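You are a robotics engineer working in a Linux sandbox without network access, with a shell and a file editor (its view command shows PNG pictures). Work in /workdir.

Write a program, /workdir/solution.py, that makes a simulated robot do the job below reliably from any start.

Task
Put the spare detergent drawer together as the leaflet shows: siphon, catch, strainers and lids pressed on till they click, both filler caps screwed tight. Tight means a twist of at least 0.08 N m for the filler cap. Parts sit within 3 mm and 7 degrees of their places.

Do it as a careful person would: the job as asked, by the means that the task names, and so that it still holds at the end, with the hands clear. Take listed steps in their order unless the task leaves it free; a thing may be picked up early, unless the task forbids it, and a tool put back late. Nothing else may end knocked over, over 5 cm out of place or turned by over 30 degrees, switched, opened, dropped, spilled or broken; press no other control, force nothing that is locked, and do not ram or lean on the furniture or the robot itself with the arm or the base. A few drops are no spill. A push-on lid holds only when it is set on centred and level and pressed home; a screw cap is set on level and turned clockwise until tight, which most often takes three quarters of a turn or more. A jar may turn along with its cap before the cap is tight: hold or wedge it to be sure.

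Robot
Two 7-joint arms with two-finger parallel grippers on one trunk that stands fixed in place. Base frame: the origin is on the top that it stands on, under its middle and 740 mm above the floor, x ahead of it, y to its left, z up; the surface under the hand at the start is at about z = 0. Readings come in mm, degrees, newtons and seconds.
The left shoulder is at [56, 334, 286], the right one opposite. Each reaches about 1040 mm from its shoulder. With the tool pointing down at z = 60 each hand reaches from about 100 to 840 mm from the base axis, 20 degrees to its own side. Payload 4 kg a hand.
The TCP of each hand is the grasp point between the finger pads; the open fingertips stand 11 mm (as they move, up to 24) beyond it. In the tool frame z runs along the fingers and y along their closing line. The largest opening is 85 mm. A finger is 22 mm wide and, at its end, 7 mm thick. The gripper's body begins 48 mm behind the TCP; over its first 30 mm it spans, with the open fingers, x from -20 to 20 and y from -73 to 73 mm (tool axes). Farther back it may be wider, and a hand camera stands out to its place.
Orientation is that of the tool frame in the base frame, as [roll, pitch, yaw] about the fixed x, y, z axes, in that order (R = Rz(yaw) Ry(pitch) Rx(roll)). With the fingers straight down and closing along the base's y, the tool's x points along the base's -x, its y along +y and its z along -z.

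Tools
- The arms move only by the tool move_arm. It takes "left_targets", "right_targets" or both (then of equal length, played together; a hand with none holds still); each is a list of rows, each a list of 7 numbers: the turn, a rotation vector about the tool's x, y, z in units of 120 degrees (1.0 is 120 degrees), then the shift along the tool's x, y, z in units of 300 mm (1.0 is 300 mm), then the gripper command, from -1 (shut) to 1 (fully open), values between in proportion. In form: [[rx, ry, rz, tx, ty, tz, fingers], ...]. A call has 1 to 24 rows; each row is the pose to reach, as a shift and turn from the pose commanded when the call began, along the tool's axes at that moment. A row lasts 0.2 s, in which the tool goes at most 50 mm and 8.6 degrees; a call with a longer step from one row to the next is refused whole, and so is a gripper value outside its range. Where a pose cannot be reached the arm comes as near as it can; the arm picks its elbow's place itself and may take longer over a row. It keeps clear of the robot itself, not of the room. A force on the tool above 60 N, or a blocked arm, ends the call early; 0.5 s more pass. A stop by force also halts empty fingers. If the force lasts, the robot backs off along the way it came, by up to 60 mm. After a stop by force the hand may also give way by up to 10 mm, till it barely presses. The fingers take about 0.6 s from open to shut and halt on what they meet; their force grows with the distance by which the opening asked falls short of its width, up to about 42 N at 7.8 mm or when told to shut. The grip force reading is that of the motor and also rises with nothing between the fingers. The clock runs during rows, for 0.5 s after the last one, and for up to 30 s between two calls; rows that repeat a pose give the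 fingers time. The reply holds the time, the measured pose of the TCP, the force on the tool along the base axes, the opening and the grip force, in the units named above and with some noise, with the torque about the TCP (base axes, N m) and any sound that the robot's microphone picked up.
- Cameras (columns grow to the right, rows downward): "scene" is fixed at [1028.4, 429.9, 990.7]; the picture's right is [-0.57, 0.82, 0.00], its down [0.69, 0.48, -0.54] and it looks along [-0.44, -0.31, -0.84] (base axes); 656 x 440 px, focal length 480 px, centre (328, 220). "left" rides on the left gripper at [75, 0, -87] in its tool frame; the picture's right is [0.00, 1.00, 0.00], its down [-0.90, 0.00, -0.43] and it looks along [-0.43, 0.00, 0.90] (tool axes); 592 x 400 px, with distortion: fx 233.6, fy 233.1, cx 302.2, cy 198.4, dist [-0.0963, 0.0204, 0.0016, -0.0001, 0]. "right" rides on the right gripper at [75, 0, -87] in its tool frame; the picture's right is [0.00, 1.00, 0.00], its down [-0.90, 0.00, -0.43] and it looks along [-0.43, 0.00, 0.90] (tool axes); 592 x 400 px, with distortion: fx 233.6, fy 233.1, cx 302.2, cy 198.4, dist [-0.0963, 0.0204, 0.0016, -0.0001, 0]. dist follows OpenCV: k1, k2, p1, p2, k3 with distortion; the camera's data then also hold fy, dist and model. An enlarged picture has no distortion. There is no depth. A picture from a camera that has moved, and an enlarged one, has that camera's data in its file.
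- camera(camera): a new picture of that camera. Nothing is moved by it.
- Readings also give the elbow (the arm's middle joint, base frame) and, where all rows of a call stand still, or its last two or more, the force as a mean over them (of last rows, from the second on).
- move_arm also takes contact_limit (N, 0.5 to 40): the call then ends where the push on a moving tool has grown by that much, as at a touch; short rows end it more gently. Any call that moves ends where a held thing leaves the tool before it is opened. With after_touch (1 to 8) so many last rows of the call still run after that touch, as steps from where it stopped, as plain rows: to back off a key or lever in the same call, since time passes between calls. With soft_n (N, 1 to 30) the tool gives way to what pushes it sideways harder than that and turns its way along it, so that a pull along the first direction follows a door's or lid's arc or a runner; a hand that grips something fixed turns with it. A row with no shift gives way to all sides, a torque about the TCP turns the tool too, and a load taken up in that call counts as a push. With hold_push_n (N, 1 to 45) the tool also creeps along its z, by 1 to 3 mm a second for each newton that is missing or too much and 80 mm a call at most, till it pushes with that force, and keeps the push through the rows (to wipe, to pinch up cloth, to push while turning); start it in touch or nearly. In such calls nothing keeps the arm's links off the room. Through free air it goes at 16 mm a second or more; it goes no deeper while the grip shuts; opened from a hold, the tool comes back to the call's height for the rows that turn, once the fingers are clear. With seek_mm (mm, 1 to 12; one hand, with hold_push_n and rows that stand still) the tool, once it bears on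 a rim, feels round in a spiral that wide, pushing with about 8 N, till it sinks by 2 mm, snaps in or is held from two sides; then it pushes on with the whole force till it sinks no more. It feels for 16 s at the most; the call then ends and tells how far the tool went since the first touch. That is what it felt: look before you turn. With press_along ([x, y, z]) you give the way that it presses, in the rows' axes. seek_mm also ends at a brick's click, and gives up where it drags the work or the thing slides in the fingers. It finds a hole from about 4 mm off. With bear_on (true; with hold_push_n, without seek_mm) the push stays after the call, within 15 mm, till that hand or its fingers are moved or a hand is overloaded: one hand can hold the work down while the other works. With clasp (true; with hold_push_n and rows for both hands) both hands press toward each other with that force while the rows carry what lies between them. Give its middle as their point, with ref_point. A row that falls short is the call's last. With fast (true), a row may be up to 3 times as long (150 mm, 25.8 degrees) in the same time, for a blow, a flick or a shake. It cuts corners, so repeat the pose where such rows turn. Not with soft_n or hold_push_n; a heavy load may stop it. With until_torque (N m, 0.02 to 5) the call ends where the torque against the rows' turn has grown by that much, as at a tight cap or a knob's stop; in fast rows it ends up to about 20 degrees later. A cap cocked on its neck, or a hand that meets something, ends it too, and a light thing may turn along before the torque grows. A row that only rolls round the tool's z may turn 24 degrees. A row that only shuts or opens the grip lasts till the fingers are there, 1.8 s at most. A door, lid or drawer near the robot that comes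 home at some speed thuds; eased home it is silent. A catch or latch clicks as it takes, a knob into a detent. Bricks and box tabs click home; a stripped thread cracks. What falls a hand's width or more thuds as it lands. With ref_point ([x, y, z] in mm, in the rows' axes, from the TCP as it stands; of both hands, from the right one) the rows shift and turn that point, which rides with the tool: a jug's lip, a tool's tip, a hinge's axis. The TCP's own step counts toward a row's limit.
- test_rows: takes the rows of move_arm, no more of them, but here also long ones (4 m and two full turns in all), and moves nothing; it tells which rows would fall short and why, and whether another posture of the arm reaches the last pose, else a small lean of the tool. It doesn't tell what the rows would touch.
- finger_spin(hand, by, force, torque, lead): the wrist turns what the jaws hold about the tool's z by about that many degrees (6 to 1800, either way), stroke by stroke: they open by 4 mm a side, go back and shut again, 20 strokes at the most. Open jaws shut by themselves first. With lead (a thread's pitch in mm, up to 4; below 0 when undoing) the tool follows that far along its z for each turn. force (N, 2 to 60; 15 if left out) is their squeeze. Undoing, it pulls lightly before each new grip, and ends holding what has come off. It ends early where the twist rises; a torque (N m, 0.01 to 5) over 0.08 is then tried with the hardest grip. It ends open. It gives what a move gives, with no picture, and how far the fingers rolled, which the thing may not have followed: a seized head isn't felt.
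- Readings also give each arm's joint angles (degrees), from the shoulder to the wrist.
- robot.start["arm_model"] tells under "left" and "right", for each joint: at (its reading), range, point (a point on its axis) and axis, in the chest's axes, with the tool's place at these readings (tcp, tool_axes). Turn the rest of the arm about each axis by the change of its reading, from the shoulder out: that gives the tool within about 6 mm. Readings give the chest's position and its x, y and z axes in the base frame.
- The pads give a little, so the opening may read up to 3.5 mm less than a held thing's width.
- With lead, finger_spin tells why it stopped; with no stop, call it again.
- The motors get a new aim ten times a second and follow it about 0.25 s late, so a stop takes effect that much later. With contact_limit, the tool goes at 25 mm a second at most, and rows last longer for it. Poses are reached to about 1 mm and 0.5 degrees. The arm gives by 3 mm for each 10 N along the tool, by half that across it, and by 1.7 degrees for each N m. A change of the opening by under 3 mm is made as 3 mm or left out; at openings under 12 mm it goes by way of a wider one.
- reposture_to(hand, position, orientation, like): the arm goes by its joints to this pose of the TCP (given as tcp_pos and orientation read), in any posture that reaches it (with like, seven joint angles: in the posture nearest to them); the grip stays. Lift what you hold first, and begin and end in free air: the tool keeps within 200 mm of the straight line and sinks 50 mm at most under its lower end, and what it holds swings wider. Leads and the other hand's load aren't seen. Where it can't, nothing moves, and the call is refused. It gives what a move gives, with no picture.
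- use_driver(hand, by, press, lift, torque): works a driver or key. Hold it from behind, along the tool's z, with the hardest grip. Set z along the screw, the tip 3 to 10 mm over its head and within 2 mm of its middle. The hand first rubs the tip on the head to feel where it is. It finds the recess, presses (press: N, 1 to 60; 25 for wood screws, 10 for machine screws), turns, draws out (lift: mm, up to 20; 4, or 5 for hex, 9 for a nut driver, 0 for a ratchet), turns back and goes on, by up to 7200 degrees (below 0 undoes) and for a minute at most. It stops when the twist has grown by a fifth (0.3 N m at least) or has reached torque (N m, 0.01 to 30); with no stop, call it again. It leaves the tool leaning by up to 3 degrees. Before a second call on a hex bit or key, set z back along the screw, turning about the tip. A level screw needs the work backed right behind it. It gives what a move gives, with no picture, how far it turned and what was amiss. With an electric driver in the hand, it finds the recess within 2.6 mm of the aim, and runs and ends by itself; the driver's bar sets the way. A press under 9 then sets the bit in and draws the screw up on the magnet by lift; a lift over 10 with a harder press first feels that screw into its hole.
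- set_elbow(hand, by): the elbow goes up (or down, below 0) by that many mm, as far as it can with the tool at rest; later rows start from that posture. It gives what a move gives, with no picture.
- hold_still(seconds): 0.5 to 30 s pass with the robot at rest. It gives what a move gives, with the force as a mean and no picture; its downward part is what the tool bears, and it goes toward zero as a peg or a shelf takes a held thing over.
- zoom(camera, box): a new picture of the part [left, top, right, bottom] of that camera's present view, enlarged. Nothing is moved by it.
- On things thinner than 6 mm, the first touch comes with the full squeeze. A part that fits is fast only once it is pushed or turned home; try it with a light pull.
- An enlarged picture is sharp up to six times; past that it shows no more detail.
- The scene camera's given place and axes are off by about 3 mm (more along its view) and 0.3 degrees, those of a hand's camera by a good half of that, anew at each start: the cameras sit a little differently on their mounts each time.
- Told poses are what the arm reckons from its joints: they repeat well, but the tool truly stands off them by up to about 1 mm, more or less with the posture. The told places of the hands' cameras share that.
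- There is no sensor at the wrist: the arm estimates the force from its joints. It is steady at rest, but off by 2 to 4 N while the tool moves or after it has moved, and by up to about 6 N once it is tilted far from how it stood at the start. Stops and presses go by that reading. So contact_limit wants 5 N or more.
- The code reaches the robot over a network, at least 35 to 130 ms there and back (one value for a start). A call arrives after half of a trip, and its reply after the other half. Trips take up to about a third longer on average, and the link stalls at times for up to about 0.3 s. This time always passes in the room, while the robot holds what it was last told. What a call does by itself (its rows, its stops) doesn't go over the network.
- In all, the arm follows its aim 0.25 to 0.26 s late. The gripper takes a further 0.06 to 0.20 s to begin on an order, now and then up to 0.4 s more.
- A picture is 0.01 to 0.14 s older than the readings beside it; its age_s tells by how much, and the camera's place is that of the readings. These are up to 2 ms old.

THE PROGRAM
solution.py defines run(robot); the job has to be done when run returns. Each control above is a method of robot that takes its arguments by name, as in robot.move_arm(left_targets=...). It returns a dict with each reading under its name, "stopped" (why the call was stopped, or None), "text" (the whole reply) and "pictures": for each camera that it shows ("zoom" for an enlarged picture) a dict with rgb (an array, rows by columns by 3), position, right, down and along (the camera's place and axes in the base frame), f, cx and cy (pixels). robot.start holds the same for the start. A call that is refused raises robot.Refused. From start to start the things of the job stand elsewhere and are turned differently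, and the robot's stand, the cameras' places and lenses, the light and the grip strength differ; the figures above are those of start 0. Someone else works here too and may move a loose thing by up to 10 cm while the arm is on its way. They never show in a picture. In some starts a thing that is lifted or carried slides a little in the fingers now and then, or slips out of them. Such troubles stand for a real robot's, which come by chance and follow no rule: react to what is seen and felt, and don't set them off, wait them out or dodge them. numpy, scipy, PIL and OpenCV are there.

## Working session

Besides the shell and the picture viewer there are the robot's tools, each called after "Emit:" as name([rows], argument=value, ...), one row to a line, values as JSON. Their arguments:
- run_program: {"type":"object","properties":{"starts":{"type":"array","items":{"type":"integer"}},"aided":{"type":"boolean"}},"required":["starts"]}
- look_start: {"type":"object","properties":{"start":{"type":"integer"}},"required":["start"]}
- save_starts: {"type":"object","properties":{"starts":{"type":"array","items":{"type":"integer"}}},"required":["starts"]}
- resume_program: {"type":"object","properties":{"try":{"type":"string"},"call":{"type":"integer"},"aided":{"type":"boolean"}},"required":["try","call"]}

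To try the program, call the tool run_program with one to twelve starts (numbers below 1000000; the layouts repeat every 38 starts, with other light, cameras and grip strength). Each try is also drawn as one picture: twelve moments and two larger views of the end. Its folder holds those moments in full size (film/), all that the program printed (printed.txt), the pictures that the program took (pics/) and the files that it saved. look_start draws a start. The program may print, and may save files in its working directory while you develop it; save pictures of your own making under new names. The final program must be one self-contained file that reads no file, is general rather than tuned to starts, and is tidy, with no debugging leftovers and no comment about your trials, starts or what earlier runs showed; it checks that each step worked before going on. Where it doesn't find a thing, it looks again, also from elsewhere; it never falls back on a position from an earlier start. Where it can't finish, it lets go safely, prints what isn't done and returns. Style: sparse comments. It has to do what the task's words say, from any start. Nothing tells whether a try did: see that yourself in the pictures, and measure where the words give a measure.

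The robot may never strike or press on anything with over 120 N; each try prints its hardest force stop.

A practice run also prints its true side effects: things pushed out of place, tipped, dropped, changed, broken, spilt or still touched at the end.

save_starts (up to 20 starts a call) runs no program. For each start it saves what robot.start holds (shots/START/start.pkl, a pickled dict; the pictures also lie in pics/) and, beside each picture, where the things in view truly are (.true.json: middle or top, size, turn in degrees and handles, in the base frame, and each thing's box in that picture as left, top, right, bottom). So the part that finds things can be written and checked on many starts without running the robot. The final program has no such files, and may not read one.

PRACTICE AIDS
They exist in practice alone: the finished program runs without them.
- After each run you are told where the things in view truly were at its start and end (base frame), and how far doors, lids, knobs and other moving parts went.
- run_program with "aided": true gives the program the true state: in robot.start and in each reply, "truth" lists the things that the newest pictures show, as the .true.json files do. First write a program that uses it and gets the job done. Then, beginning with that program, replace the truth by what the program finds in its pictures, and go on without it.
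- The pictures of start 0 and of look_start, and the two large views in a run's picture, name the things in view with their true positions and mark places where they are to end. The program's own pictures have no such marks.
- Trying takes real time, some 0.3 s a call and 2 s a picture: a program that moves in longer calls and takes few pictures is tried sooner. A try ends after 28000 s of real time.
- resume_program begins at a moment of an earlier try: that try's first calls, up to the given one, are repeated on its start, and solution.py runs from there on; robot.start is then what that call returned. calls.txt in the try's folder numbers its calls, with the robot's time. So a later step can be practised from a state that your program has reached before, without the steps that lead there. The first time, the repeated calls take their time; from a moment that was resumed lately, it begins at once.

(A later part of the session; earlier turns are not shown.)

```bash
cd /workdir && cat > dev/e29.py <<'E'
# ends after the first N parts
_N=2
def run(robot):
    job=Job(robot)
    try:
        job.survey()
        for p in job.parts[:_N]: job.persist(p,job.toward_seat,lambda:p.fast)
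        print('OK')
    except Exception: log(traceback.format_exc()[-900:]); print('FAIL')
    pickle.dump(_ALL,open('truth.pkl','wb'))
E
python3 dev/build.py dev/spy.py dev/e20.py dev/e29.py; cat dev/spy.py
```

```text
import time,pickle,os,traceback,sys,base64
np.set_printoptions(precision=1,suppress=True,linewidth=200)
_LOG=open('log.txt','w'); _N=[0]; _T=[0.]; _TRUTH={}; _CALLS=[0]; _VERB=[0]
def log(*a): print(f'{_T[0]:6.1f}',*a,file=_LOG,flush=True)
def _draw(view,items,others=()):
    im=(255*(np.clip(view.rgb,0,255)/255)**.7).astype(np.uint8)[:,:,::-1].copy()
    for shape,T in items:
        at,al,out,ln,rim=shape.edges_from(apply(inverse(T),view.eye)); at=apply(T,at)
        if not len(at): continue
        s=view.sees(at,others); px=view.project(at[s])
        for (u,v),r in zip(px,rim[s]): cv2.circle(im,(int(u*16),int(v*16)),12,(0,0,255) if r else (0,255,255),-1,cv2.LINE_AA,4)
    return im
_fit=fit
def fit(shape,start,views,prior,tint=None,others=(),*a,**k):
    F=_fit(shape,start,views,prior,tint,others,*a,**k)
    fr=sys._getframe(1); th=fr.f_locals.get('thing'); up=fr.f_back if fr.f_code.co_name=='measure' else fr
    while up.f_code.co_name.startswith('<'): up=up.f_back
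    who=up.f_code.co_name
    if who in _QUIET: return F
    _N[0]+=1; d=apply(F.T,shape.middle)-apply(start,shape.middle)
    log(f'   fit{_N[0]} {who} {th.name[:14] if th else ""} s={F.score:.2f} n={F.seen:.2f} d={d} r={Rotation.from_matrix(F.T[:3,:3]@start[:3,:3].T).as_rotvec(degrees=True)}'.replace('  ',' ').replace('[ ','['))
    cv2.imwrite(f'fit{_N[0]:03d}.jpg',np.hstack([_draw(v,[(shape,F.T)],others)[:399] for v in views[:2]]))
    return F
_QUIET=("identify","calibrate","locate","reconsider","remeasure")
_ident=Sight.identify
def identify(self,thing,views,start,*a,**k):
    F=_ident(self,thing,views,start,*a,**k)
    if sys._getframe(1).f_code.co_name=='take':
        _N[0]+=1; log(f'   fit{_N[0]} low s={F.score:.2f} w={F.worth:.2f} d={apply(F.T,thing.shape.middle)-thing.middle}'); cv2.imwrite(f'fit{_N[0]:03d}.jpg',_draw(views[0],[(thing.shape,F.T)]))
    return F
Sight.identify=identify
_scan=Sight.scan
def scan(self,hand,whole,things,*a):
    old={t:(t.T,t.trust,t.middle) for t in things if t.known}; _scan(self,hand,whole,things,*a)
    log('   scan',hand.name,*[t.name[:11]+(':LOST' if not t.known else f':{t.trust:.2f}' if t not in old else f':{t.trust-old[t][1]:+.2f} d={t.middle-old[t][2]} a={angle_between(old[t][0]@t.kind.symmetries,t.T).min():.0f}') for t in things if t.known or t in old])
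Sight.scan=scan
_KEYS={'stopped','text','time','chest position','chest axes','stops so far','pictures','truth'}
class Spy:
    def __init__(self,robot): self._r=robot; self.start=robot.start; self.Refused=robot.Refused
    def __getattr__(self,name):
        f=getattr(self._r,name)
        def g(**k):
            try: r=f(**k)
            except self.Refused as e: log('  REFUSED',name,str(e)[:200]); raise
            _CALLS[0]+=1; _T[0]=r.get('time',_T[0])
            extra={a:b for a,b in r.items() if a not in _KEYS and not a.startswith(('left','right','stopped'))}
            if name not in('zoom','camera') and (r['stopped'] and 'by as much as was asked' not in r['stopped'] or extra): log(f'  #{_CALLS[0]}',name,str(r['stopped'] or '')[:110].replace('the force on the tool changed by as much as was asked','TOUCH').split('; the comm')[0],extra or '')
            for t in r.get('truth',[]): _TRUTH.setdefault(t['name'],{})[0]=t
            return r
        return g
_init=Job.__init__
def _ji(self,robot): _init(self,Spy(robot))
Job.__init__=_ji
_call=Hand.call
def call(self,tool,aim=None,**k):
    r=_call(self,tool,aim,**k)
    opt={a:b for a,b in k.items() if a in('contact_limit','hold_push_n','seek_mm','until_torque','by','torque','soft_n')}
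    if opt and (self.load or 'hold_push_n' in opt):
        log(f'  #{_CALLS[0]}',*[f'{a[:4]}={b}' for a,b in opt.items()],'off',self.load.offset if self.load else self.T[:3,3],'F',self.force,'M',r[self.name+'_moment'],'o',self.opening)
    return r
Hand.call=call
def _all(job): return [job.leaflet]+job.things+list(job.hands)
def dump(job):
    A=_all(job)
    def enc(v):
        return ('@',A.index(v)) if isinstance(v,(Thing,Hand)) else ('B',v.poses,v.half,np.array(v.margin)) if isinstance(v,Boxes) else [enc(x) for x in v] if isinstance(v,list) else v
    skip=('glimpses','seat','entry','play','berth','kind','shape','robot','arm','lens','hands','things','parts','room','fixtures','mast')
    st=[{k:enc(v) for k,v in vars(o).items() if k not in skip} for o in A+[job.room,job]]
    s={k:v for k,v in job.robot.start.items() if k not in('pictures','truth')}
    s['pictures']={c:{k:(v.shape if k=='rgb' else v) for k,v in p.items()} for c,p in job.robot.start['pictures'].items()}
    pickle.dump((st,s,_CALLS[0]),open(f'state{_CALLS[0]:04d}.pkl','wb'))
def restore(robot,blob):
    st,s,_CALLS[0]=pickle.loads(base64.b64decode(blob))
    for p in s['pictures'].values(): p['rgb']=np.zeros(p['rgb'],np.uint8)
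    robot.start=s; job=Job(robot); A=_all(job)
    def dec(v):
        if isinstance(v,tuple) and len(v) and isinstance(v[0],str): return A[v[1]] if v[0]=='@' else Boxes(*v[1:]) if v[0]=='B' else v
        return [dec(x) for x in v] if isinstance(v,list) else v
    for o,d in zip(A+[job.room,job],st): vars(o).update({k:dec(v) for k,v in d.items() if k not in('seat','entry','play')})
    return job
def _wrap(name,save):
    f=getattr(Job,name)
    def g(self,*a,**k):
        if save: dump(self)
        log(f'#{_CALLS[0]}',name,*[x.name for x in a if hasattr(x,'name')],*[f'cost {x.cost:.0f} {x.take.hand.name}' for x in a if isinstance(x,Leg)]); return f(self,*a,**k)
    setattr(Job,name,g)
for _n in('is_tight','take','pour','get_out','put_aside','drag','hand_over','set_down','insert','make_way','slide_drawer','withdraw','press','press_on_top','screw','search','recover','survey','inspect'):
    if hasattr(Job,_n): _wrap(_n,_n not in('make_way','is_tight','press','press_on_top','screw'))
_ti=Trouble.__init__
def _tr(self,*a): log('  TROUBLE',*a); Exception.__init__(self,*a)
Trouble.__init__=_tr
```

Emit:
run_program(starts=[584], aided=true)

```text
start 584: the program ran to its end; ended at 34 s after 67 calls; force stops 0; side effects: none; picture: runs/075_start584/film.png
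truly, at the start (base frame, mm): detergent drawer tray middle [312.0, -32.0, 23.0], turned -92.0 degrees; powder flap middle [86.0, -34.0, 32.0], turned -174.0 degrees; drawer front middle [506.0, -402.0, 37.0], turned 82.0 degrees; detergent tank middle [320.0, 111.0, 30.0], turned -88.0 degrees; softener tank middle [225.0, -184.0, 30.0], turned 110.0 degrees; siphon cap middle [388.0, -185.0, 11.0], turned 143.0 degrees; release catch middle [259.0, 295.0, 9.0], turned 153.0 degrees; strainer middle [311.0, 375.0, 9.0], turned -78.0 degrees; detergent tank lid middle [276.0, 222.0, 11.0], turned -84.0 degrees; filler cap middle [590.0, 253.0, 8.0], turned 180.0 degrees; strainer middle [383.0, -254.0, 9.0], turned 93.0 degrees; softener tank lid middle [277.0, -330.0, 11.0], turned -107.0 degrees; filler cap middle [405.0, -457.0, 8.0], turned 69.0 degrees; leaflet middle [567.0, -64.0, 133.0], turned -92.0 degrees; catch block middle [428.0, 280.0, 9.0], turned -90.0 degrees; dish brush middle [648.0, 480.0, 20.0], turned -82.0 degrees
truly, at the end (base frame, mm): detergent drawer tray middle [312.0, -32.0, 23.0], turned -92.0 degrees; powder flap middle [86.0, -34.0, 32.0], turned -174.0 degrees; drawer front middle [506.0, -402.0, 37.0], turned 82.0 degrees; detergent tank middle [320.0, 111.0, 30.0], turned -88.0 degrees; softener tank middle [225.0, -184.0, 30.0], turned 110.0 degrees; siphon cap middle [388.0, -185.0, 11.0], turned 143.0 degrees; release catch middle [259.0, 295.0, 9.0], turned 153.0 degrees; strainer middle [311.0, 375.0, 9.0], turned -78.0 degrees; detergent tank lid middle [276.0, 222.0, 11.0], turned -84.0 degrees; filler cap middle [590.0, 253.0, 8.0], turned 180.0 degrees; strainer middle [383.0, -254.0, 9.0], turned 93.0 degrees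; softener tank lid middle [277.0, -330.0, 11.0], turned -107.0 degrees; filler cap middle [405.0, -457.0, 8.0], turned 69.0 degrees; catch block middle [428.0, 280.0, 9.0], turned -90.0 degrees; dish brush middle [648.0, 480.0, 20.0], turned -82.0 degrees
FAIL
```

```bash
cd /workdir && tail -25 runs/075_start584/log.txt | cut -c1-200
```

```text
   0.0 #0 survey
   4.8 #11 search
   4.8    scan left block:0.85 siphon cap:0.78 detergent t:0.72 strainer of:0.41 strainer of:0.33 detergent l:0.64 filler cap :0.51
   4.8    scan right release cat:0.64 softener li:0.52 filler cap :0.56 drawer fron:0.82 strainer of:+0.60 d=[1.  0.8 0. ] a=0
   4.8 #61 search
  32.9    scan right powder flap:0.51 softener ta:0.81
  32.9 take.hand.name}' for x in a if isinstance(x,Leg)]); return f(self,*a,**k)
                                                                                                                                                           ~^^^^^^^^^^^^^
  File "solution.py", line 1880, in survey
    self.check_ends(views)
    ~~~~~~~~~~~~~~~^^^^^^^
  File "solution.py", line 1749, in check_ends
    ways = [self.measure(tray, views, prior, tray.T @ pose(turn(Z, angle)), wobble=1.0).T for angle in (0, 180)]
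            ~~~~~~~~~~~~^^^^^^^^^^^^^^^^^^^^^^^^^^^^^^^^^^^^^^^^^^^^^^^^^^^^^^^^^^^^^^^
  File "solution.py", line 1616, in measure
    found = fit(thing.shape, start, views, prior, thing.kind.tint, self.room.screens([thing]), **options)
  File "solution.py", line 2519, in fit
    _N[0]+=1; d=apply(F.T,shape.middle)-apply(start,shape.middle)
    ~~^^^
TypeError: 'int' object is not subscriptable
```

```bash
cd /workdir && sed -i 's/_N\b/_NP/g' dev/e29.py && python3 dev/build.py dev/spy.py dev/e20.py dev/e29.py
```

```text
(no output)
```

Emit:
run_program(starts=[584], aided=true)

```text
start 584: the program ran to its end; ended at 1605 s after 665 calls; force stops 0; side effects: dose catch on the floor; picture: runs/076_start584/film.png
truly, at the start (base frame, mm): detergent drawer tray middle [312.0, -32.0, 23.0], turned -92.0 degrees; powder flap middle [86.0, -34.0, 32.0], turned -174.0 degrees; drawer front middle [506.0, -402.0, 37.0], turned 82.0 degrees; detergent tank middle [320.0, 111.0, 30.0], turned -88.0 degrees; softener tank middle [225.0, -184.0, 30.0], turned 110.0 degrees; siphon cap middle [388.0, -185.0, 11.0], turned 143.0 degrees; release catch middle [259.0, 295.0, 9.0], turned 153.0 degrees; strainer middle [311.0, 375.0, 9.0], turned -78.0 degrees; detergent tank lid middle [276.0, 222.0, 11.0], turned -84.0 degrees; filler cap middle [590.0, 253.0, 8.0], turned 180.0 degrees; strainer middle [383.0, -254.0, 9.0], turned 93.0 degrees; softener tank lid middle [277.0, -330.0, 11.0], turned -107.0 degrees; filler cap middle [405.0, -457.0, 8.0], turned 69.0 degrees; leaflet middle [567.0, -64.0, 133.0], turned -92.0 degrees; catch block middle [428.0, 280.0, 9.0], turned -90.0 degrees; dish brush middle [648.0, 480.0, 20.0],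 turned -82.0 degrees
truly, at the end (base frame, mm): detergent drawer tray middle [312.0, -32.0, 23.0], turned -92.0 degrees; drawer front middle [506.0, -402.0, 37.0], turned 82.0 degrees; detergent tank middle [320.0, 111.0, 30.0], turned -88.0 degrees; softener tank middle [225.0, -184.0, 30.0], turned 110.0 degrees; siphon cap middle [388.0, -185.0, 11.0], turned 143.0 degrees; strainer middle [311.0, 375.0, 9.0], turned -78.0 degrees; detergent tank lid middle [276.0, 222.0, 11.0], turned -84.0 degrees; filler cap middle [590.0, 253.0, 8.0], turned 180.0 degrees; softener tank lid middle [277.0, -330.0, 11.0], turned -107.0 degrees; catch block middle [428.0, 280.0, 9.0], turned -90.0 degrees
FAIL
```

```bash
cd /workdir && awk '$1+0>=84' runs/076_start584/log.txt | sed 's/  */ /g' | cut -c1-170 | head -90
```

```text
 84.9 fit16 low s=0.89 w=0.89 d=[ 0. -0.2 -0.2]
 89.8 fit17 check_load release catch s=0.85 n=0.35 d=[-0.4 0.1 0. ] r=[-1.3 0.5 0.2]
 89.8 #109 insert release catch
 89.8 #109 make_way right
 95.4 #111 reposture_to stopped (left hand): the held thing left the tool {'heard': 'thud'}
 95.4 TROUBLE the release catch has slipped from the left hand
 95.4 #111 recover release catch
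 95.4 #111 search
 98.4 #112 reposture_to {'heard': 'thud'}
 98.4 scan left
 111.0 scan left release cat:0.24
 111.0 #127 make_way left
 128.0 scan right
 128.0 #133 make_way right
 138.8 scan left release cat:0.22
 153.3 scan left
 153.3 #146 make_way left
 181.9 scan right release cat:0.23
 195.3 scan right
 195.3 #163 make_way right
 212.6 scan left
 212.6 #167 make_way left
 229.2 scan right release cat:0.22
 229.2 #179 make_way right
 247.1 scan left
 247.1 #182 make_way left
 256.1 scan right
 256.1 #186 make_way right
 263.6 scan left
 276.5 scan left
 289.2 scan left
 289.2 #195 make_way left
 299.9 scan right
 313.9 scan left
 313.9 #201 drag release catch
 313.9 TROUBLE the release catch is wedged in
 313.9 #201 recover release catch
 313.9 #201 drag release catch
 313.9 TROUBLE the release catch is wedged in
 313.9 #201 recover release catch
 313.9 #201 drag release catch
 313.9 TROUBLE the release catch is wedged in
 313.9 #201 recover release catch
 313.9 #201 search
 317.1 scan left
 317.1 #210 make_way left
 334.5 scan right
 345.9 scan right release cat:0.22
 360.1 scan right release cat:0.28
 383.8 scan left release cat:0.23
 397.5 scan right
 407.4 scan left
 407.4 #247 make_way left
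 423.8 scan right
 423.8 #258 make_way right
 440.2 scan left
 456.7 scan right
 471.6 scan right
 492.1 scan left
 509.9 scan left
 538.0 scan left
 552.7 scan left
 569.4 scan right
 569.4 TROUBLE not found: release catch
 569.4 #301 recover release catch
 569.4 #301 search
 586.5 scan left
 600.7 scan left
 616.4 scan left release cat:0.60
 616.4 #319 drag release catch
 616.4 TROUBLE the release catch is wedged in
 616.4 #319 recover release catch
 616.4 #319 drag release catch
 616.4 TROUBLE the release catch is wedged in
 616.4 #319 recover release catch
 616.4 #319 drag release catch
 616.4 TROUBLE the release catch is wedged in
 616.4 #319 recover release catch
 616.4 #319 search
 633.7 scan left
 647.6 scan left
 664.4 scan left
 682.3 scan left
 700.9 scan right
 712.0 scan left
 712.0 #355 make_way right
 730.4 scan left
 743.6 scan left
 762.2 scan right
 777.6 scan right
```

```bash
cd /workdir && export OPENBLAS_NUM_THREADS=1; sed -n 105,113p runs/076_start584/calls.txt; ls runs/076_start584 | grep state | head -12; cat > /tmp/t.py <<'E'
exec(open('/workdir/dev/replay.py').read())
R='runs/076_start584'
a=state(R+'/state0109.pkl'); b=state(R+'/state0111.pkl')
h=a.hands[0]; print(h.T[:3,3],h.q); print(b.hands[0].T[:3,3],b.hands[0].q); print(a.hands[1].T[:3,3],b.hands[1].T[:3,3])
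p=a.parts[1]; leg=Planner(a.room,p).next_leg(); q=leg.give.q[0]; print(q)
a.hands[1].q=b.hands[1].q; a.hands[1].T=b.hands[1].T
way=a.room.route(h,q); print(way)
prev=h.q
for w in way:
    print(h.arm.forward(np.linspace(prev,w,9))[2][:,:3,3]); prev=w
A=pickle.load(open(R+'/truth.pkl','rb'))
for n in sorted(A):
    for t in A[n]:
        if t['name']=='release catch' and n>108: print(n,t['centre']); break
E
python3 /tmp/t.py | head -50
```

```text
105 85.8 s move_arm
106 87.3 s move_arm
107 88.5 s move_arm
108 89.8 s move_arm
109 89.9 s zoom
110 92.5 s reposture_to
111 95.4 s reposture_to
112 98.4 s reposture_to
113 98.5 s zoom
state0000.pkl
state0011.pkl
state0060.pkl
state0066.pkl
state0078.pkl
state0095.pkl
state0109.pkl
state0111.pkl
state0201.pkl
state0301.pkl
state0319.pkl
state0414.pkl
[266.5 312.  126.6] [-29.6  33.8   1.4 123.8 -25.7  65.3 -12.2]
[438.1 391.3 298.5] [ -7.7  10.    3.2  97.   -1.9  71.3 -53.6]
[309.5 -19.1 155.4] [ 473.  -135.8  407. ]
[  73.2   34.3    0.   119.7   81.7   43.8 -142.9]
[[  -6.     9.5    2.7   94.2    0.8   73.2  -57.6]
 [  73.2   34.3    0.   119.7   81.7   43.8 -142.9]]
[[267.5 312.4 127.1]
 [287.4 329.3 135. ]
 [309.3 344.8 147.3]
 [332.8 358.4 164.1]
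 [357.2 369.9 185.5]
 [381.7 379.  211.6]
 [405.5 385.5 242.4]
 [427.6 389.5 277.7]
 [447.2 391.3 317.3]]
[[447.2 391.3 317.3]
 [453.3 372.4 284.8]
 [465.  347.2 260. ]
 [480.1 311.  240.8]
 [493.4 260.5 224.3]
 [497.6 195.3 207.7]
 [485.2 119.  188.5]
 [450.3  38.9 165. ]
 [390.6 -34.8 136.3]]
109 [258.0, 295.0, 110.0]
113 [708.0, 1779.0, -731.0]
114 [708.0, 1779.0, -731.0]
115 [708.0, 1779.0, -731.0]
116 [708.0, 1779.0, -731.0]
117 [708.0, 1779.0, -731.0]
118 [708.0, 1779.0, -731.0]
120 [708.0, 1779.0, -731.0]
121 [708.0, 1779.0, -731.0]
122 [708.0, 1779.0, -731.0]
123 [708.0, 1779.0, -731.0]
124 [708.0, 1779.0, -731.0]
125 [708.0, 1779.0, -731.0]
126 [708.0, 1779.0, -731.0]
127 [708.0, 1779.0, -731.0]
130 [708.0, 1779.0, -731.0]
131 [708.0, 1779.0, -731.0]
132 [708.0, 1779.0, -731.0]
133 [708.0, 1779.0, -731.0]
136 [708.0, 1779.0, -731.0]
137 [708.0, 1779.0, -731.0]
138 [708.0, 1779.0, -731.0]
139 [708.0, 1779.0, -731.0]
140 [708.0, 1779.0, -731.0]
142 [708.0, 1779.0, -731.0]
143 [708.0, 1779.0, -731.0]Exception ignored on flushing sys.stdout:
BrokenPipeError: [Errno 32] Broken pipe
```

View /workdir/runs/076_start584/film.png

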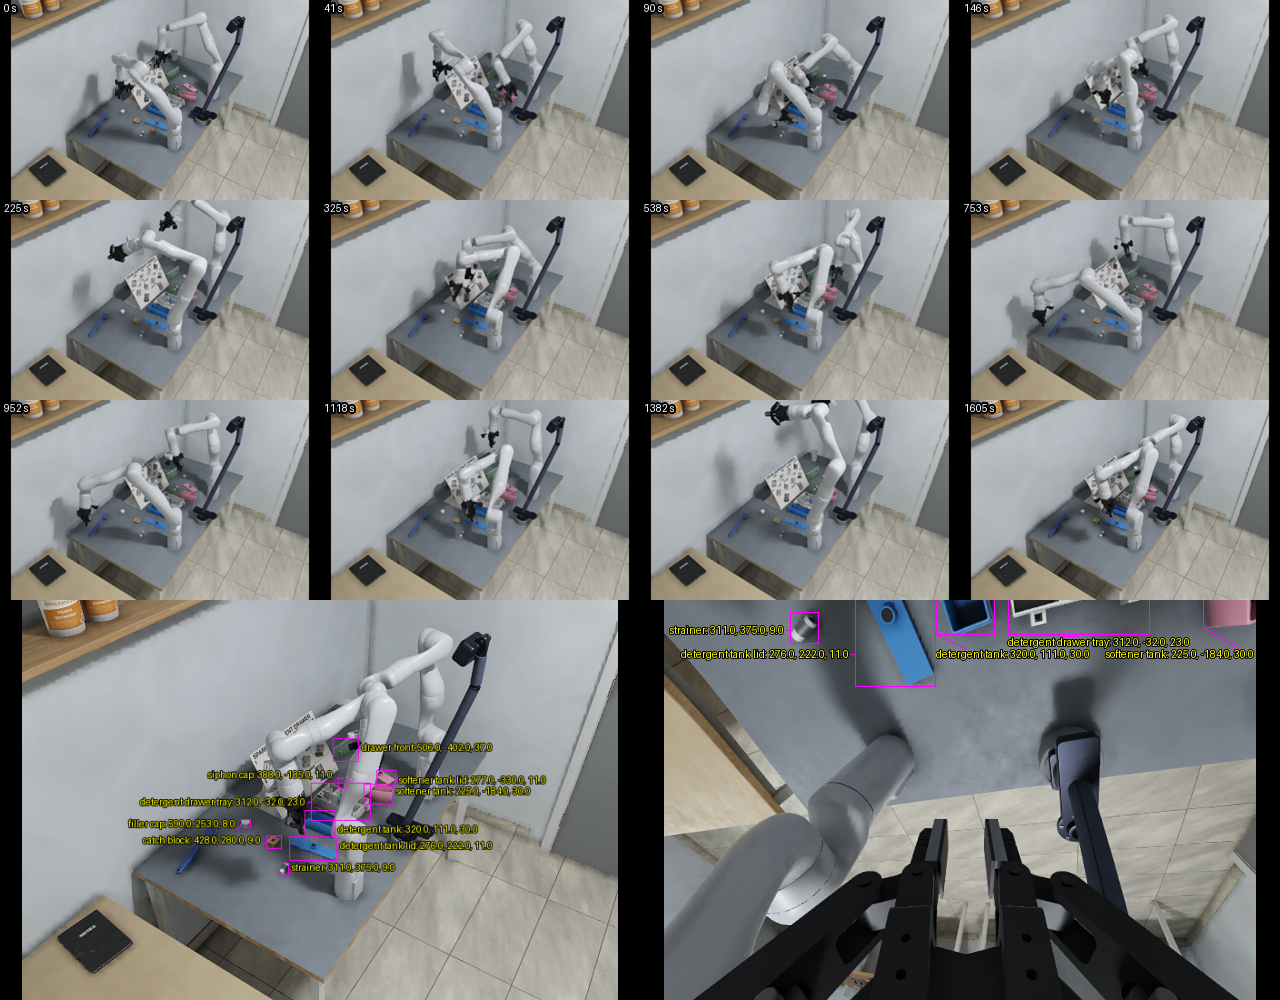

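```bash
cd /workdir && cat > solution.py <<'E'
def run(robot):
    s = robot.start
    print({k: v for k, v in s.items() if k.startswith('left') and 'joint' not in k or k in ('stopped', 'heard')})
    robot.zoom(camera='left', box=[230, 220, 378, 320])
    robot.zoom(camera='scene', box=[220, 140, 438, 286])
E
```

```text
(no output)
```

Emit:
resume_program(try="074_start584", call=125, aided=true)

```text
start 584: the program ran to its end; ended at 104 s after 2 calls; force stops 0; side effects: dose catch is still touched; picture: runs/077_start584/film.png
truly, at the start (base frame, mm): detergent drawer tray middle [312.0, -32.0, 23.0], turned -92.0 degrees; powder flap middle [86.0, -34.0, 32.0], turned -174.0 degrees; drawer front middle [506.0, -402.0, 37.0], turned 82.0 degrees; detergent tank middle [320.0, 111.0, 30.0], turned -88.0 degrees; softener tank middle [225.0, -184.0, 30.0], turned 110.0 degrees; siphon cap middle [388.0, -185.0, 11.0], turned 143.0 degrees; release catch middle [259.0, 295.0, 9.0], turned 153.0 degrees; strainer middle [311.0, 375.0, 9.0], turned -78.0 degrees; detergent tank lid middle [276.0, 222.0, 11.0], turned -84.0 degrees; filler cap middle [590.0, 253.0, 8.0], turned 180.0 degrees; strainer middle [383.0, -254.0, 9.0], turned 93.0 degrees; softener tank lid middle [277.0, -330.0, 11.0], turned -107.0 degrees; filler cap middle [405.0, -457.0, 8.0], turned 69.0 degrees; leaflet middle [567.0, -64.0, 133.0], turned -92.0 degrees; catch block middle [428.0, 280.0, 9.0], turned -90.0 degrees; dish brush middle [648.0, 480.0, 20.0], turned -82.0 degrees
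truly, at the end (base frame, mm): detergent drawer tray middle [311.0, -33.0, 23.0], turned -91.0 degrees; drawer front middle [506.0, -402.0, 37.0], turned 82.0 degrees; detergent tank middle [320.0, 111.0, 30.0], turned -88.0 degrees; softener tank middle [225.0, -184.0, 30.0], turned 110.0 degrees; release catch middle [405.0, -36.0, 61.0], turned 89.0 degrees; strainer middle [311.0, 375.0, 9.0], turned -78.0 degrees; detergent tank lid middle [276.0, 222.0, 11.0], turned -84.0 degrees; filler cap middle [590.0, 253.0, 8.0], turned 180.0 degrees; softener tank lid middle [277.0, -330.0, 11.0], turned -107.0 degrees; leaflet middle [567.0, -64.0, 133.0], turned -92.0 degrees; catch block middle [428.0, 280.0, 9.0], turned -90.0 degrees
{'stopped': None, 'left_tcp_pos': [390.8, -36.1, 84.2], 'left_orientation': [179.9, -39.0, -1.3], 'left_force': [1.2, -0.7, 0.2], 'left_moment': [0.15, 0.24, -0.07], 'left_opening': 26.0, 'left_finger_force': 46.7, 'left_elbow': [173.0, 91.2, 614.0]}
```

```bash
cd /workdir && ls runs/077_start584/pics; grep -n "release catch" src/b_parts.py; sed -n '/^def pinches/,/^class Kind/p;/^class Grasps/,/^def /p' src/b_parts.py | head -70; python3 - <<'E'
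import cv2,glob,numpy as np
f=sorted(glob.glob('/workdir/runs/077_start584/pics/*zoom.png'))
ims=[cv2.resize(cv2.imread(x),(592,400)) for x in f]
cv2.imwrite('/tmp/m.png',np.hstack(ims))
E
```

```text
143_zoom.json
143_zoom.png
144_zoom.json
144_zoom.png
329:        Thing('release catch', catch_kind(), tray, (0, 89, 45), 16, (0.9, 0.8), 'click'),
class Grasps:
    """Tool poses in a thing's frame, with their widths and costs."""

    def __init__(self, rows):
        self.poses, self.widths, self.costs = (np.array(column) for column in zip(*rows))


class Kind:
    """A sort of thing: shape, colour, symmetry about z, ways to lie (the usual one first) and grasps.

    A thing that is open at one end has a mouth: points on its rim, and one or more rows of points inside it.
    """

    def __init__(self, shape, tint, turns=1, downs=(-Z,), zones=(), coloured=None, mouth=None, waist=None,
                 is_vessel=False, propped=()):
        self.shape, self.tint, self.turns, self.coloured = shape, tint, turns, coloured or shape
        self.mouth = mouth and np.stack(mouth, 1)
        self.flip = twisted(np.eye(4), np.r_[0, 0, 0, np.pi * Y], waist * Z if waist else shape.middle)
        self.symmetries = np.array([pose(turn(Z, 360 * k / turns)) for k in range(turns)])
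        self.ways = [pose(aligned(unit(np.array(down, float)), -Z)) for down in downs + propped]
        for way in self.ways:
            way[:2, 3] = -apply(way, shape.middle)[:2]
            way[2, 3] = max(solid.radius - apply(way, solid.points)[:, 2].min() for solid in shape.solids)
        self.rests = self.ways[:len(downs)]  # the ways in which it needs nothing to lean on
        self.zones, self.is_vessel, self.is_small = zones, is_vessel, shape.reach < 60

    def grasps(self):
        return Grasps(row for zone in self.zones for row in holds(self.shape, *zone))


AWKWARD = 7.0  # the cost of a grasp that is only for getting a part out of a tight spot


def peg(x, y, top, tip, at=(0, 0)):
```

View /tmp/m.png

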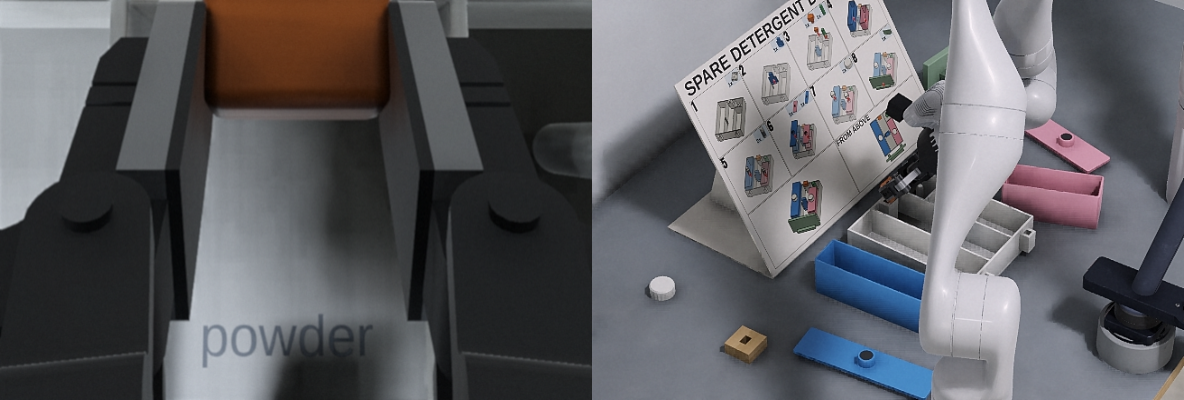

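```bash
cd /workdir && sed -n '/^def the_things/,$p' src/b_parts.py; cat > /tmp/t.py <<'E'
import glob,re,collections,numpy as np
D=collections.defaultdict(list); RIM=collections.defaultdict(list); END=collections.defaultdict(list)
for f in sorted(glob.glob('/workdir/runs/0[3-7]*/log.txt')):
    cur=None
    for l in open(f):
        m=re.search(r'#\d+ (\w+) ([a-z ]+?)( cost.*)?$',l.strip())
        if m and m[1]=='insert': cur=m[2].split(' of ')[0].replace('detergent ','').replace('softener ',''); got=False; rim=[]
        elif m and m[1] in('take','recover','set_down','screw'): cur=None
        m=re.search(r'cont=(\d+) off \[([^\]]*)\]',l)
        if cur and m:
            z=float(m[2].split()[2])
            if m[1]=='6' and not got: rim.append(z)
            if m[1]=='8' and not got:
                got=True; D[cur].append((z,f.split('/')[-2],l.split()[0])); 
                if len(rim)>1: RIM[cur].append(np.median(rim[:-1]))
for k,v in D.items():
    z=np.array([a[0] for a in v]); print(k,len(z),np.percentile(z,[0,1,5,50,95,99,100]).round(1),'rim',len(RIM[k]),RIM[k] and np.percentile(RIM[k],[0,5,50,95,100]).round(1)); print('    ',sorted(v)[-4:])
E
python3 /tmp/t.py
```

```text
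def the_things():
    """The leaflet, the tray, the wooden block and the parts in the leaflet's order."""
    tray, strainer, cap = Thing('tray', tray_kind()), tube_kind(18, 48, white, (8, 34)), cap_kind()
    sides = (('detergent', 192, blue, (-56.25, 0, 3.8)), ('softener', 140, pink, (56.25, -26.25, 3.8)))
    tanks = [Thing(f'{name} tank', tank_kind(length, tint), tray, seat, 41.2, (0.7, 0.7))
             for name, length, tint, seat in sides]
    lids = [Thing(f'{name} lid', lid_kind(length, tint), tank, (0, 0, 53.5), 6.5, (1.2, 0.5), 'click')
            for (name, length, tint, _), tank in zip(sides, tanks)]
    return Thing('leaflet', leaflet_kind()), tray, Thing('block', block_kind()), [
        Thing('powder flap', flap_kind(), tray, (0, -10, 3.8), 41.2, (0.5, 0.6)),
        Thing('release catch', catch_kind(), tray, (0, 89, 45), 16, (0.9, 0.8), 'click'),
        Thing('siphon cap', tube_kind(22, 60, green), tray, (56.25, 72.25, 6.2), 31.8, (1.2, 1.2), 'click'),
        *tanks,
        *(Thing(f'strainer of the {tank.name}', strainer, tank, (0, 0, 4.4), 12.1, (1.0, 1.0), 'click')
          for tank in tanks),
        *lids,
        *(Thing(f'filler cap of the {lid.name}', cap, lid, (0, 0, 12.6), 9.9, (0.9, 0.9), 'screw') for lid in lids),
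        Thing('drawer front', front_kind(), tray, (0, -117.4, 1), 20.7, (1.0, 0.8), berth=4)]
strainer 293 [0.1 1.  1.2 2.4 3.9 4.7 5.8] rim 39 [10.6 11.9 13.4 15.3 17.1]
     [(4.7, '055_start515', '492.6'), (5.2, '068_start563', '533.7'), (5.4, '052_start502', '333.2'), (5.8, '046_start457', '513.7')]
powder flap 209 [-1.1 -1.1 -0.3  0.7  5.9 35.7 38.1] rim 50 [38.4 38.8 40.2 41.5 42. ]
     [(19.3, '062_start521', '85.3'), (37.1, '068_start565', '96.0'), (37.4, '068_start565', '80.8'), (38.1, '037_start164', '273.1')]
release catch 158 [-1.  -0.2  0.2  1.2  2.2  4.2  6.3] rim 28 [13.4 14.3 15.7 16.7 17.7]
     [(3.5, '043_start386', '138.0'), (4.1, '054_start7', '218.4'), (4.3, '068_start564', '176.9'), (6.3, '036_start147', '202.9')]
siphon cap 167 [-1.4 -0.7  0.5  1.4  2.9 21.1 25.2] rim 2 [28.8 29.1 31.6 34.2 34.5]
     [(4.2, '036_start128', '218.7'), (19.1, '049_start9', '815.1'), (25.0, '049_start9', '759.2'), (25.2, '049_start9', '681.2')]
tank 346 [-1.5 -0.8 -0.2  0.4  1.2 33.4 37.6] rim 8 [39.1 39.3 40.6 41.8 42. ]
     [(33.4, '047_start475', '325.5'), (33.7, '049_start13', '636.0'), (37.2, '039_start196', '1076.6'), (37.6, '049_start13', '651.4')]
lid 286 [1.6 1.7 1.9 2.5 3.  3.3 3.4] rim 26 [4.1 4.3 6.6 7.5 7.5]
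     [(3.3, '055_start515', '579.6'), (3.3, '067_start542', '520.7'), (3.3, '067_start552', '590.9'), (3.4, '039_start189', '1116.9')]
filler cap 270 [0.7 3.8 4.5 5.8 6.5 6.8 7. ] rim 12 [ 7.   7.8  9.6 10.4 10.8]
     [(6.8, '053_start9', '2796.8'), (6.9, '060_start3', '614.7'), (7.0, '057_start12', '1202.9'), (7.0, '057_start3', '614.4')]
drawer front 146 [-1.  -1.  -0.6  0.2  4.4 12.  16.9] rim 12 [19.7 19.8 21.6 25.9 26.8]
     [(6.1, '043_start412', '1165.8'), (6.9, '057_start3', '799.5'), (16.2, '062_start529', '930.3'), (16.9, '062_start529', '886.2')]
```

```bash
cd /workdir && for c in "068_start565 78 99" "037_start164 271 280" "047_start475 323 331" "039_start196 1074 1083" "062_start529 884 893" "049_start9 679 700"; do set -- $c; echo == $1; awk -v a=$2 -v b=$3 '$1+0>=a && $1+0<=b' runs/$1/log.txt | grep -v "fit[0-9]" | sed 's/  */ /g' | cut -c1-110 | head -9; done
```

```text
== 068_start565
 79.6 #119 cont=6 off [ 0.2 0.1 37.4] F [1.3 0.4 1.2] M [-0.18, -0.22, -0.1] o 24.0
 80.8 #120 cont=8 off [ 0.2 0.1 37.4] F [ 0.9 0.4 -0.2] M [-0.14, -0.11, -0.14] o 24.0
 82.8 #121 hold=12 off [ 0.9 0.3 37.2] F [ 2.1 3.6 10.8] M [-0.23, 0.19, 0.02] o 24.0
 84.4 #122 hold=1 off [ 0.6 0. 37.1] F [0.5 1.5 0.6] M [-0.24, -0.19, -0.04] o 24.0
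 84.4 TROUBLE the powder flap sticks on its way in
 84.4 #122 recover powder flap
 86.8 #124 insert powder flap
 91.4 #130 cont=18 off [-0.6 -0. 50.3] F [ 2.1 -0.4 1.1] M [0.05, -0.09, -0.06] o 24.0
 93.0 #134 cont=18 off [-0.1 -0. 43.5] F [0.6 0.3 0.6] M [-0.01, -0.19, -0.08] o 24.0
== 037_start164
 272.0 #314 cont=6 off [ 0.3 -0.1 38.1] F [-1.4 2.7 5.2] M [-0.33, -0.39, 0.22] o 24.0
 273.1 #315 cont=8 off [ 0.2 0.4 38.1] F [-1.1 2.1 2.2] M [-0.3, -0.37, 0.18] o 24.0
 275.2 #316 hold=12 off [ 0.3 0.4 38.1] F [-0.3 2.4 11.4] M [-0.09, -0.28, 0.13] o 24.0
 276.8 #317 hold=1 off [ 0.3 -0.3 38.1] F [-1.2 1.9 1. ] M [-0.34, -0.27, 0.25] o 24.0
 276.8 TROUBLE the powder flap sticks on its way in
 276.8 #317 recover powder flap
 279.3 #319 insert powder flap
== 047_start475
 324.2 #269 cont=6 off [ 0.6 0.5 37.5] F [1.3 1.2 0.1] M [-0.34, 0.26, 0.15] o 52.4
 325.5 #270 cont=8 off [ 0.7 0.5 33.4] F [ 2.5 -0.6 0.6] M [0.04, 0.34, 0.07] o 52.4
 327.6 #271 hold=12 off [ 0.5 0.5 33.2] F [ 1. -1.6 10.2] M [0.1, 0.28, 0.17] o 52.4
 329.2 #272 hold=1 off [-0.1 -0.1 33.1] F [0.9 1.4 0.2] M [-0.21, 0.01, 0.23] o 52.4
 329.2 TROUBLE the detergent tank sticks on its way in
 329.2 #272 recover detergent tank
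== 039_start196
1075.5 #781 cont=6 off [-1.2 -1. 37.6] F [ 2.1 -0.9 -0.4] M [0.18, 0.41, 0.03] o 50.0
1076.6 #782 cont=8 off [-1.1 -0.8 37.2] F [ 0.9 1.2 -0.2] M [-0.13, 0.1, -0.11] o 50.0
1078.6 #783 hold=12 off [-2.6 -0.5 30. ] F [4.2 0. 8.5] M [-0.19, 0.7, 0.02] o 50.0
1080.2 #784 hold=1 off [-1.3 -1.2 31.8] F [1.7 1.2 0.1] M [-0.21, 0.33, -0.09] o 50.0
1080.2 TROUBLE the detergent tank sticks on its way in
1080.2 #784 recover detergent tank
1082.7 #786 insert detergent tank
== 062_start529
 885.0 #644 cont=6 off [ 3.4 0.3 17.5] F [-1.6 -0.9 0.6] M [0.11, -0.11, 0.13] o 12.0
 886.2 #645 cont=8 off [ 3.5 0.1 16.9] F [-1.1 -0.3 0. ] M [0.01, -0.09, 0.17] o 12.0
 888.2 #646 hold=12 off [ 3.8 -0.4 16.2] F [-3.3 2. 10. ] M [0.24, -0.22, 0.34] o 12.0
 889.8 #647 hold=1 off [ 3.8 -0.6 16.5] F [-1.1 -0.1 -1.5] M [-0.03, -0.16, 0.29] o 12.0
 889.8 TROUBLE the drawer front sticks on its way in
 889.8 #647 recover drawer front
 892.5 #649 insert drawer front
== 049_start9
 679.9 #417 cont=6 off [-0.1 -0.3 28.3] F [0.2 2.3 1.6] M [-0.28, 0.11, 0.11] o 21.2
 681.2 #418 cont=8 off [ 0.5 -0.3 25.2] F [-0.1 1.3 1.4] M [-0.18, 0.12, 0.08] o 21.2
 681.2 #418 press right
 683.2 #419 hold=12 off [ 0.5 -0.3 25.1] F [-0.6 1.5 11.8] M [-0.2, 0.23, -0.04] o 21.2
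 685.2 #420 hold=20 off [ 1.5 -0.4 25. ] F [ 0.6 1.3 19.7] M [-0.28, 0.27, -0.04] o 21.2
 687.2 #421 hold=28 off [ 2.3 -0.9 24.6] F [ 0.1 2.8 26.7] M [-0.13, 0.42, -0.08] o 21.2
 689.2 #422 hold=36 off [ 4.3 -1. 22.4] F [ 0.2 4.7 35.2] M [-0.06, 0.54, -0.06] o 21.6
 691.3 #423 hold=45 off [ 1.9 -0.6 18.6] F [-0.4 6.6 43.6] M [-0.04, 0.57, 0.13] o 21.2
 694.9 #425 hold=8 off [ 0.7 0. 16.8] F [0.1 4.2 7.4] M [-0.16, 0.22, 0.1] o 21.2
```

```bash
cd /workdir && cat > /tmp/p.py <<'E'
exec(open('dev/sub.py').read())
sub('src/i_job.py',
"""        planned = part.T @ take.turn[i]
""","""        planned, loose = part.T @ take.turn[i], part.base is None and part is not self.tray
""",
"""            if part.base is None and part is not self.tray:
                self.scan""","""            if loose:
                self.scan""",
"""                if part.base is not None and part.mishaps:
""","""                if part.mishaps and not loose:
""",
"until it gets past the rim.","until it sinks well in.",
"""        chances = np.ones(len(guesses))
""","""        chances = np.ones(len(guesses))
        past_rim = part.entry - (2 if part.joint == 'screw' else 3)
        well_in = past_rim if part.joint == 'screw' else max(part.entry - 9, 7)
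""",
"""            if part.offset[2] < part.entry - (2 if part.joint == 'screw' else 3):
                return
""","""            if part.offset[2] < past_rim:
                hand.feel(shifted(hand.aim, -(part.offset[2] + 1) * Z), 4, contact_limit=8)
                if part.offset[2] < well_in:
                    return
""",
"""        self.feel_in(hand, part, tool)
        hand.feel(shifted(hand.aim, -(part.offset[2] + 1) * Z), 4, contact_limit=8)
""","""        self.feel_in(hand, part, tool)
""")
E
python3 /tmp/p.py; python3 dev/build.py; export OPENBLAS_NUM_THREADS=1; cat > /tmp/t.py <<'E'
exec(open('/workdir/dev/replay.py').read())
import re,time
out=[];t0=time.time()
for f in sorted(glob.glob('runs/068*/log.txt'))[int(sys.argv[1])::2]:
    for l in open(f):
        m=re.search(r'#(\d+) insert ([a-z ]+)$',l.strip())
        if not m: continue
        try:
            job=state(f[:-7]+f'state{int(m[1]):04d}.pkl'); p=next(p for p in job.parts if p.name==m[2]); h=p.base
            job.tray.stood=job.tray.T
            leg=Planner(job.room,p).next_leg(); q=leg.give.q[0]
        except Exception as e: continue
        if h.body(q).gap(job.room.other_arm(h,25)).min()<15 or job.room.route(h,q) is None:
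            h.other.q=job.room.refuges(h.other,h.body(np.r_[np.linspace(h.q,q,4)[1:]]).flat())[0]
        way=job.room.route(h,q)
        if way is None: out.append((0,0,0)); continue
        pts=np.vstack([h.arm.forward(np.linspace(a,b,12))[2][:,:3,3] for a,b in zip([h.q,*way],way)])
        out.append((len(way),int(pts[:,2].max()),int(max(pts[[0,-1],2]))))
a=np.array(out); print(len(a),np.bincount(a[:,0]),sorted(a[a[:,0]>1,1]-a[a[:,0]>1,2]),time.time()-t0)
E
python3 /tmp/t.py 0 > /tmp/o0 & python3 /tmp/t.py 1 > /tmp/o1; wait; cat /tmp/o0 /tmp/o1 | sed 's/np.int64//g'
```

```text
74 [ 0 52 22] [(0), (0), (5), (6), (12), (22), (24), (37), (55), (60), (60), (64), (98), (109), (122), (128), (129), (161), (214), (223), (250), (374)] 49.39112305641174
75 [ 0 55 19  1] [(0), (0), (0), (8), (19), (32), (45), (58), (64), (89), (116), (127), (128), (157), (178), (194), (210), (269), (340), (358)] 53.14215636253357
```

```bash
cd /workdir && cat > /tmp/p.py <<'E'
exec(open('dev/sub.py').read())
sub('src/f_plan.py',
"""        lengths = np.abs(nodes[:, None] - nodes).max(-1) + 20
""","""        heights = arm.forward(nodes)[2][:, 2, 3] * bool(hand.load)  # a load is carried low over the table
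        lengths = np.abs(nodes[:, None] - nodes).max(-1) + 20 + 0.15 * np.abs(heights[:, None] - heights)
""")
E
python3 /tmp/p.py; python3 dev/build.py; export OPENBLAS_NUM_THREADS=1; python3 /tmp/t.py 0 > /tmp/o0 & python3 /tmp/t.py 1 > /tmp/o1; wait; cat /tmp/o0 /tmp/o1 | sed 's/np.int64//g; s/[()]//g'
```

```text
74 [ 0 52 22] [0, 0, 0, 0, 2, 5, 5, 6, 12, 19, 21, 21, 22, 24, 24, 28, 31, 34, 55, 58, 98, 109] 48.23680138587952
75 [ 0 55 18  2] [0, 0, 0, 0, 0, 6, 8, 28, 32, 32, 45, 49, 50, 58, 60, 62, 64, 68, 74, 150] 48.81131553649902
```

```bash
cd /workdir && cat > dev/e30.py <<'E'
# stress: parts are believed to sit in their seats but lie elsewhere; parts sit higher in the fingers than reckoned
_rng=np.random.default_rng(); _DONE=set(); _MAXT=1100
_ins=Job.insert
def insert(self,p,give):
    if p.name in('release catch','siphon cap','strainer of the softener tank') and p not in _DONE:
        _DONE.add(p); leg=Planner(self.room,p).next_leg(by_table=True)
        if leg.target is not None:
            self.set_down(p,leg); log('DROP',p.name,p.middle); p.put(p.home,p.parent); raise Trouble('does not click')
    return _ins(self,p,give)
Job.insert=insert
_fi=Job.feel_in
def feel_in(self,hand,p,tool):
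    if not p.mishaps and p.entry>15:
        d=2*turn(Z,_rng.uniform(0,360))@X-3.7*Z; log('  BIAS',d); p.put(shifted(p.T,d),hand)
    return _fi(self,hand,p,tool)
Job.feel_in=feel_in
_se=Job.look_round
def look_round(self,h):
    if _T[0]>_MAXT: raise KeyError('time')
    return _se(self,h)
Job.look_round=look_round
_NP=7
E
python3 dev/build.py dev/spy.py dev/e20.py dev/e29.py dev/e30.py
```

```text
(no output)
```

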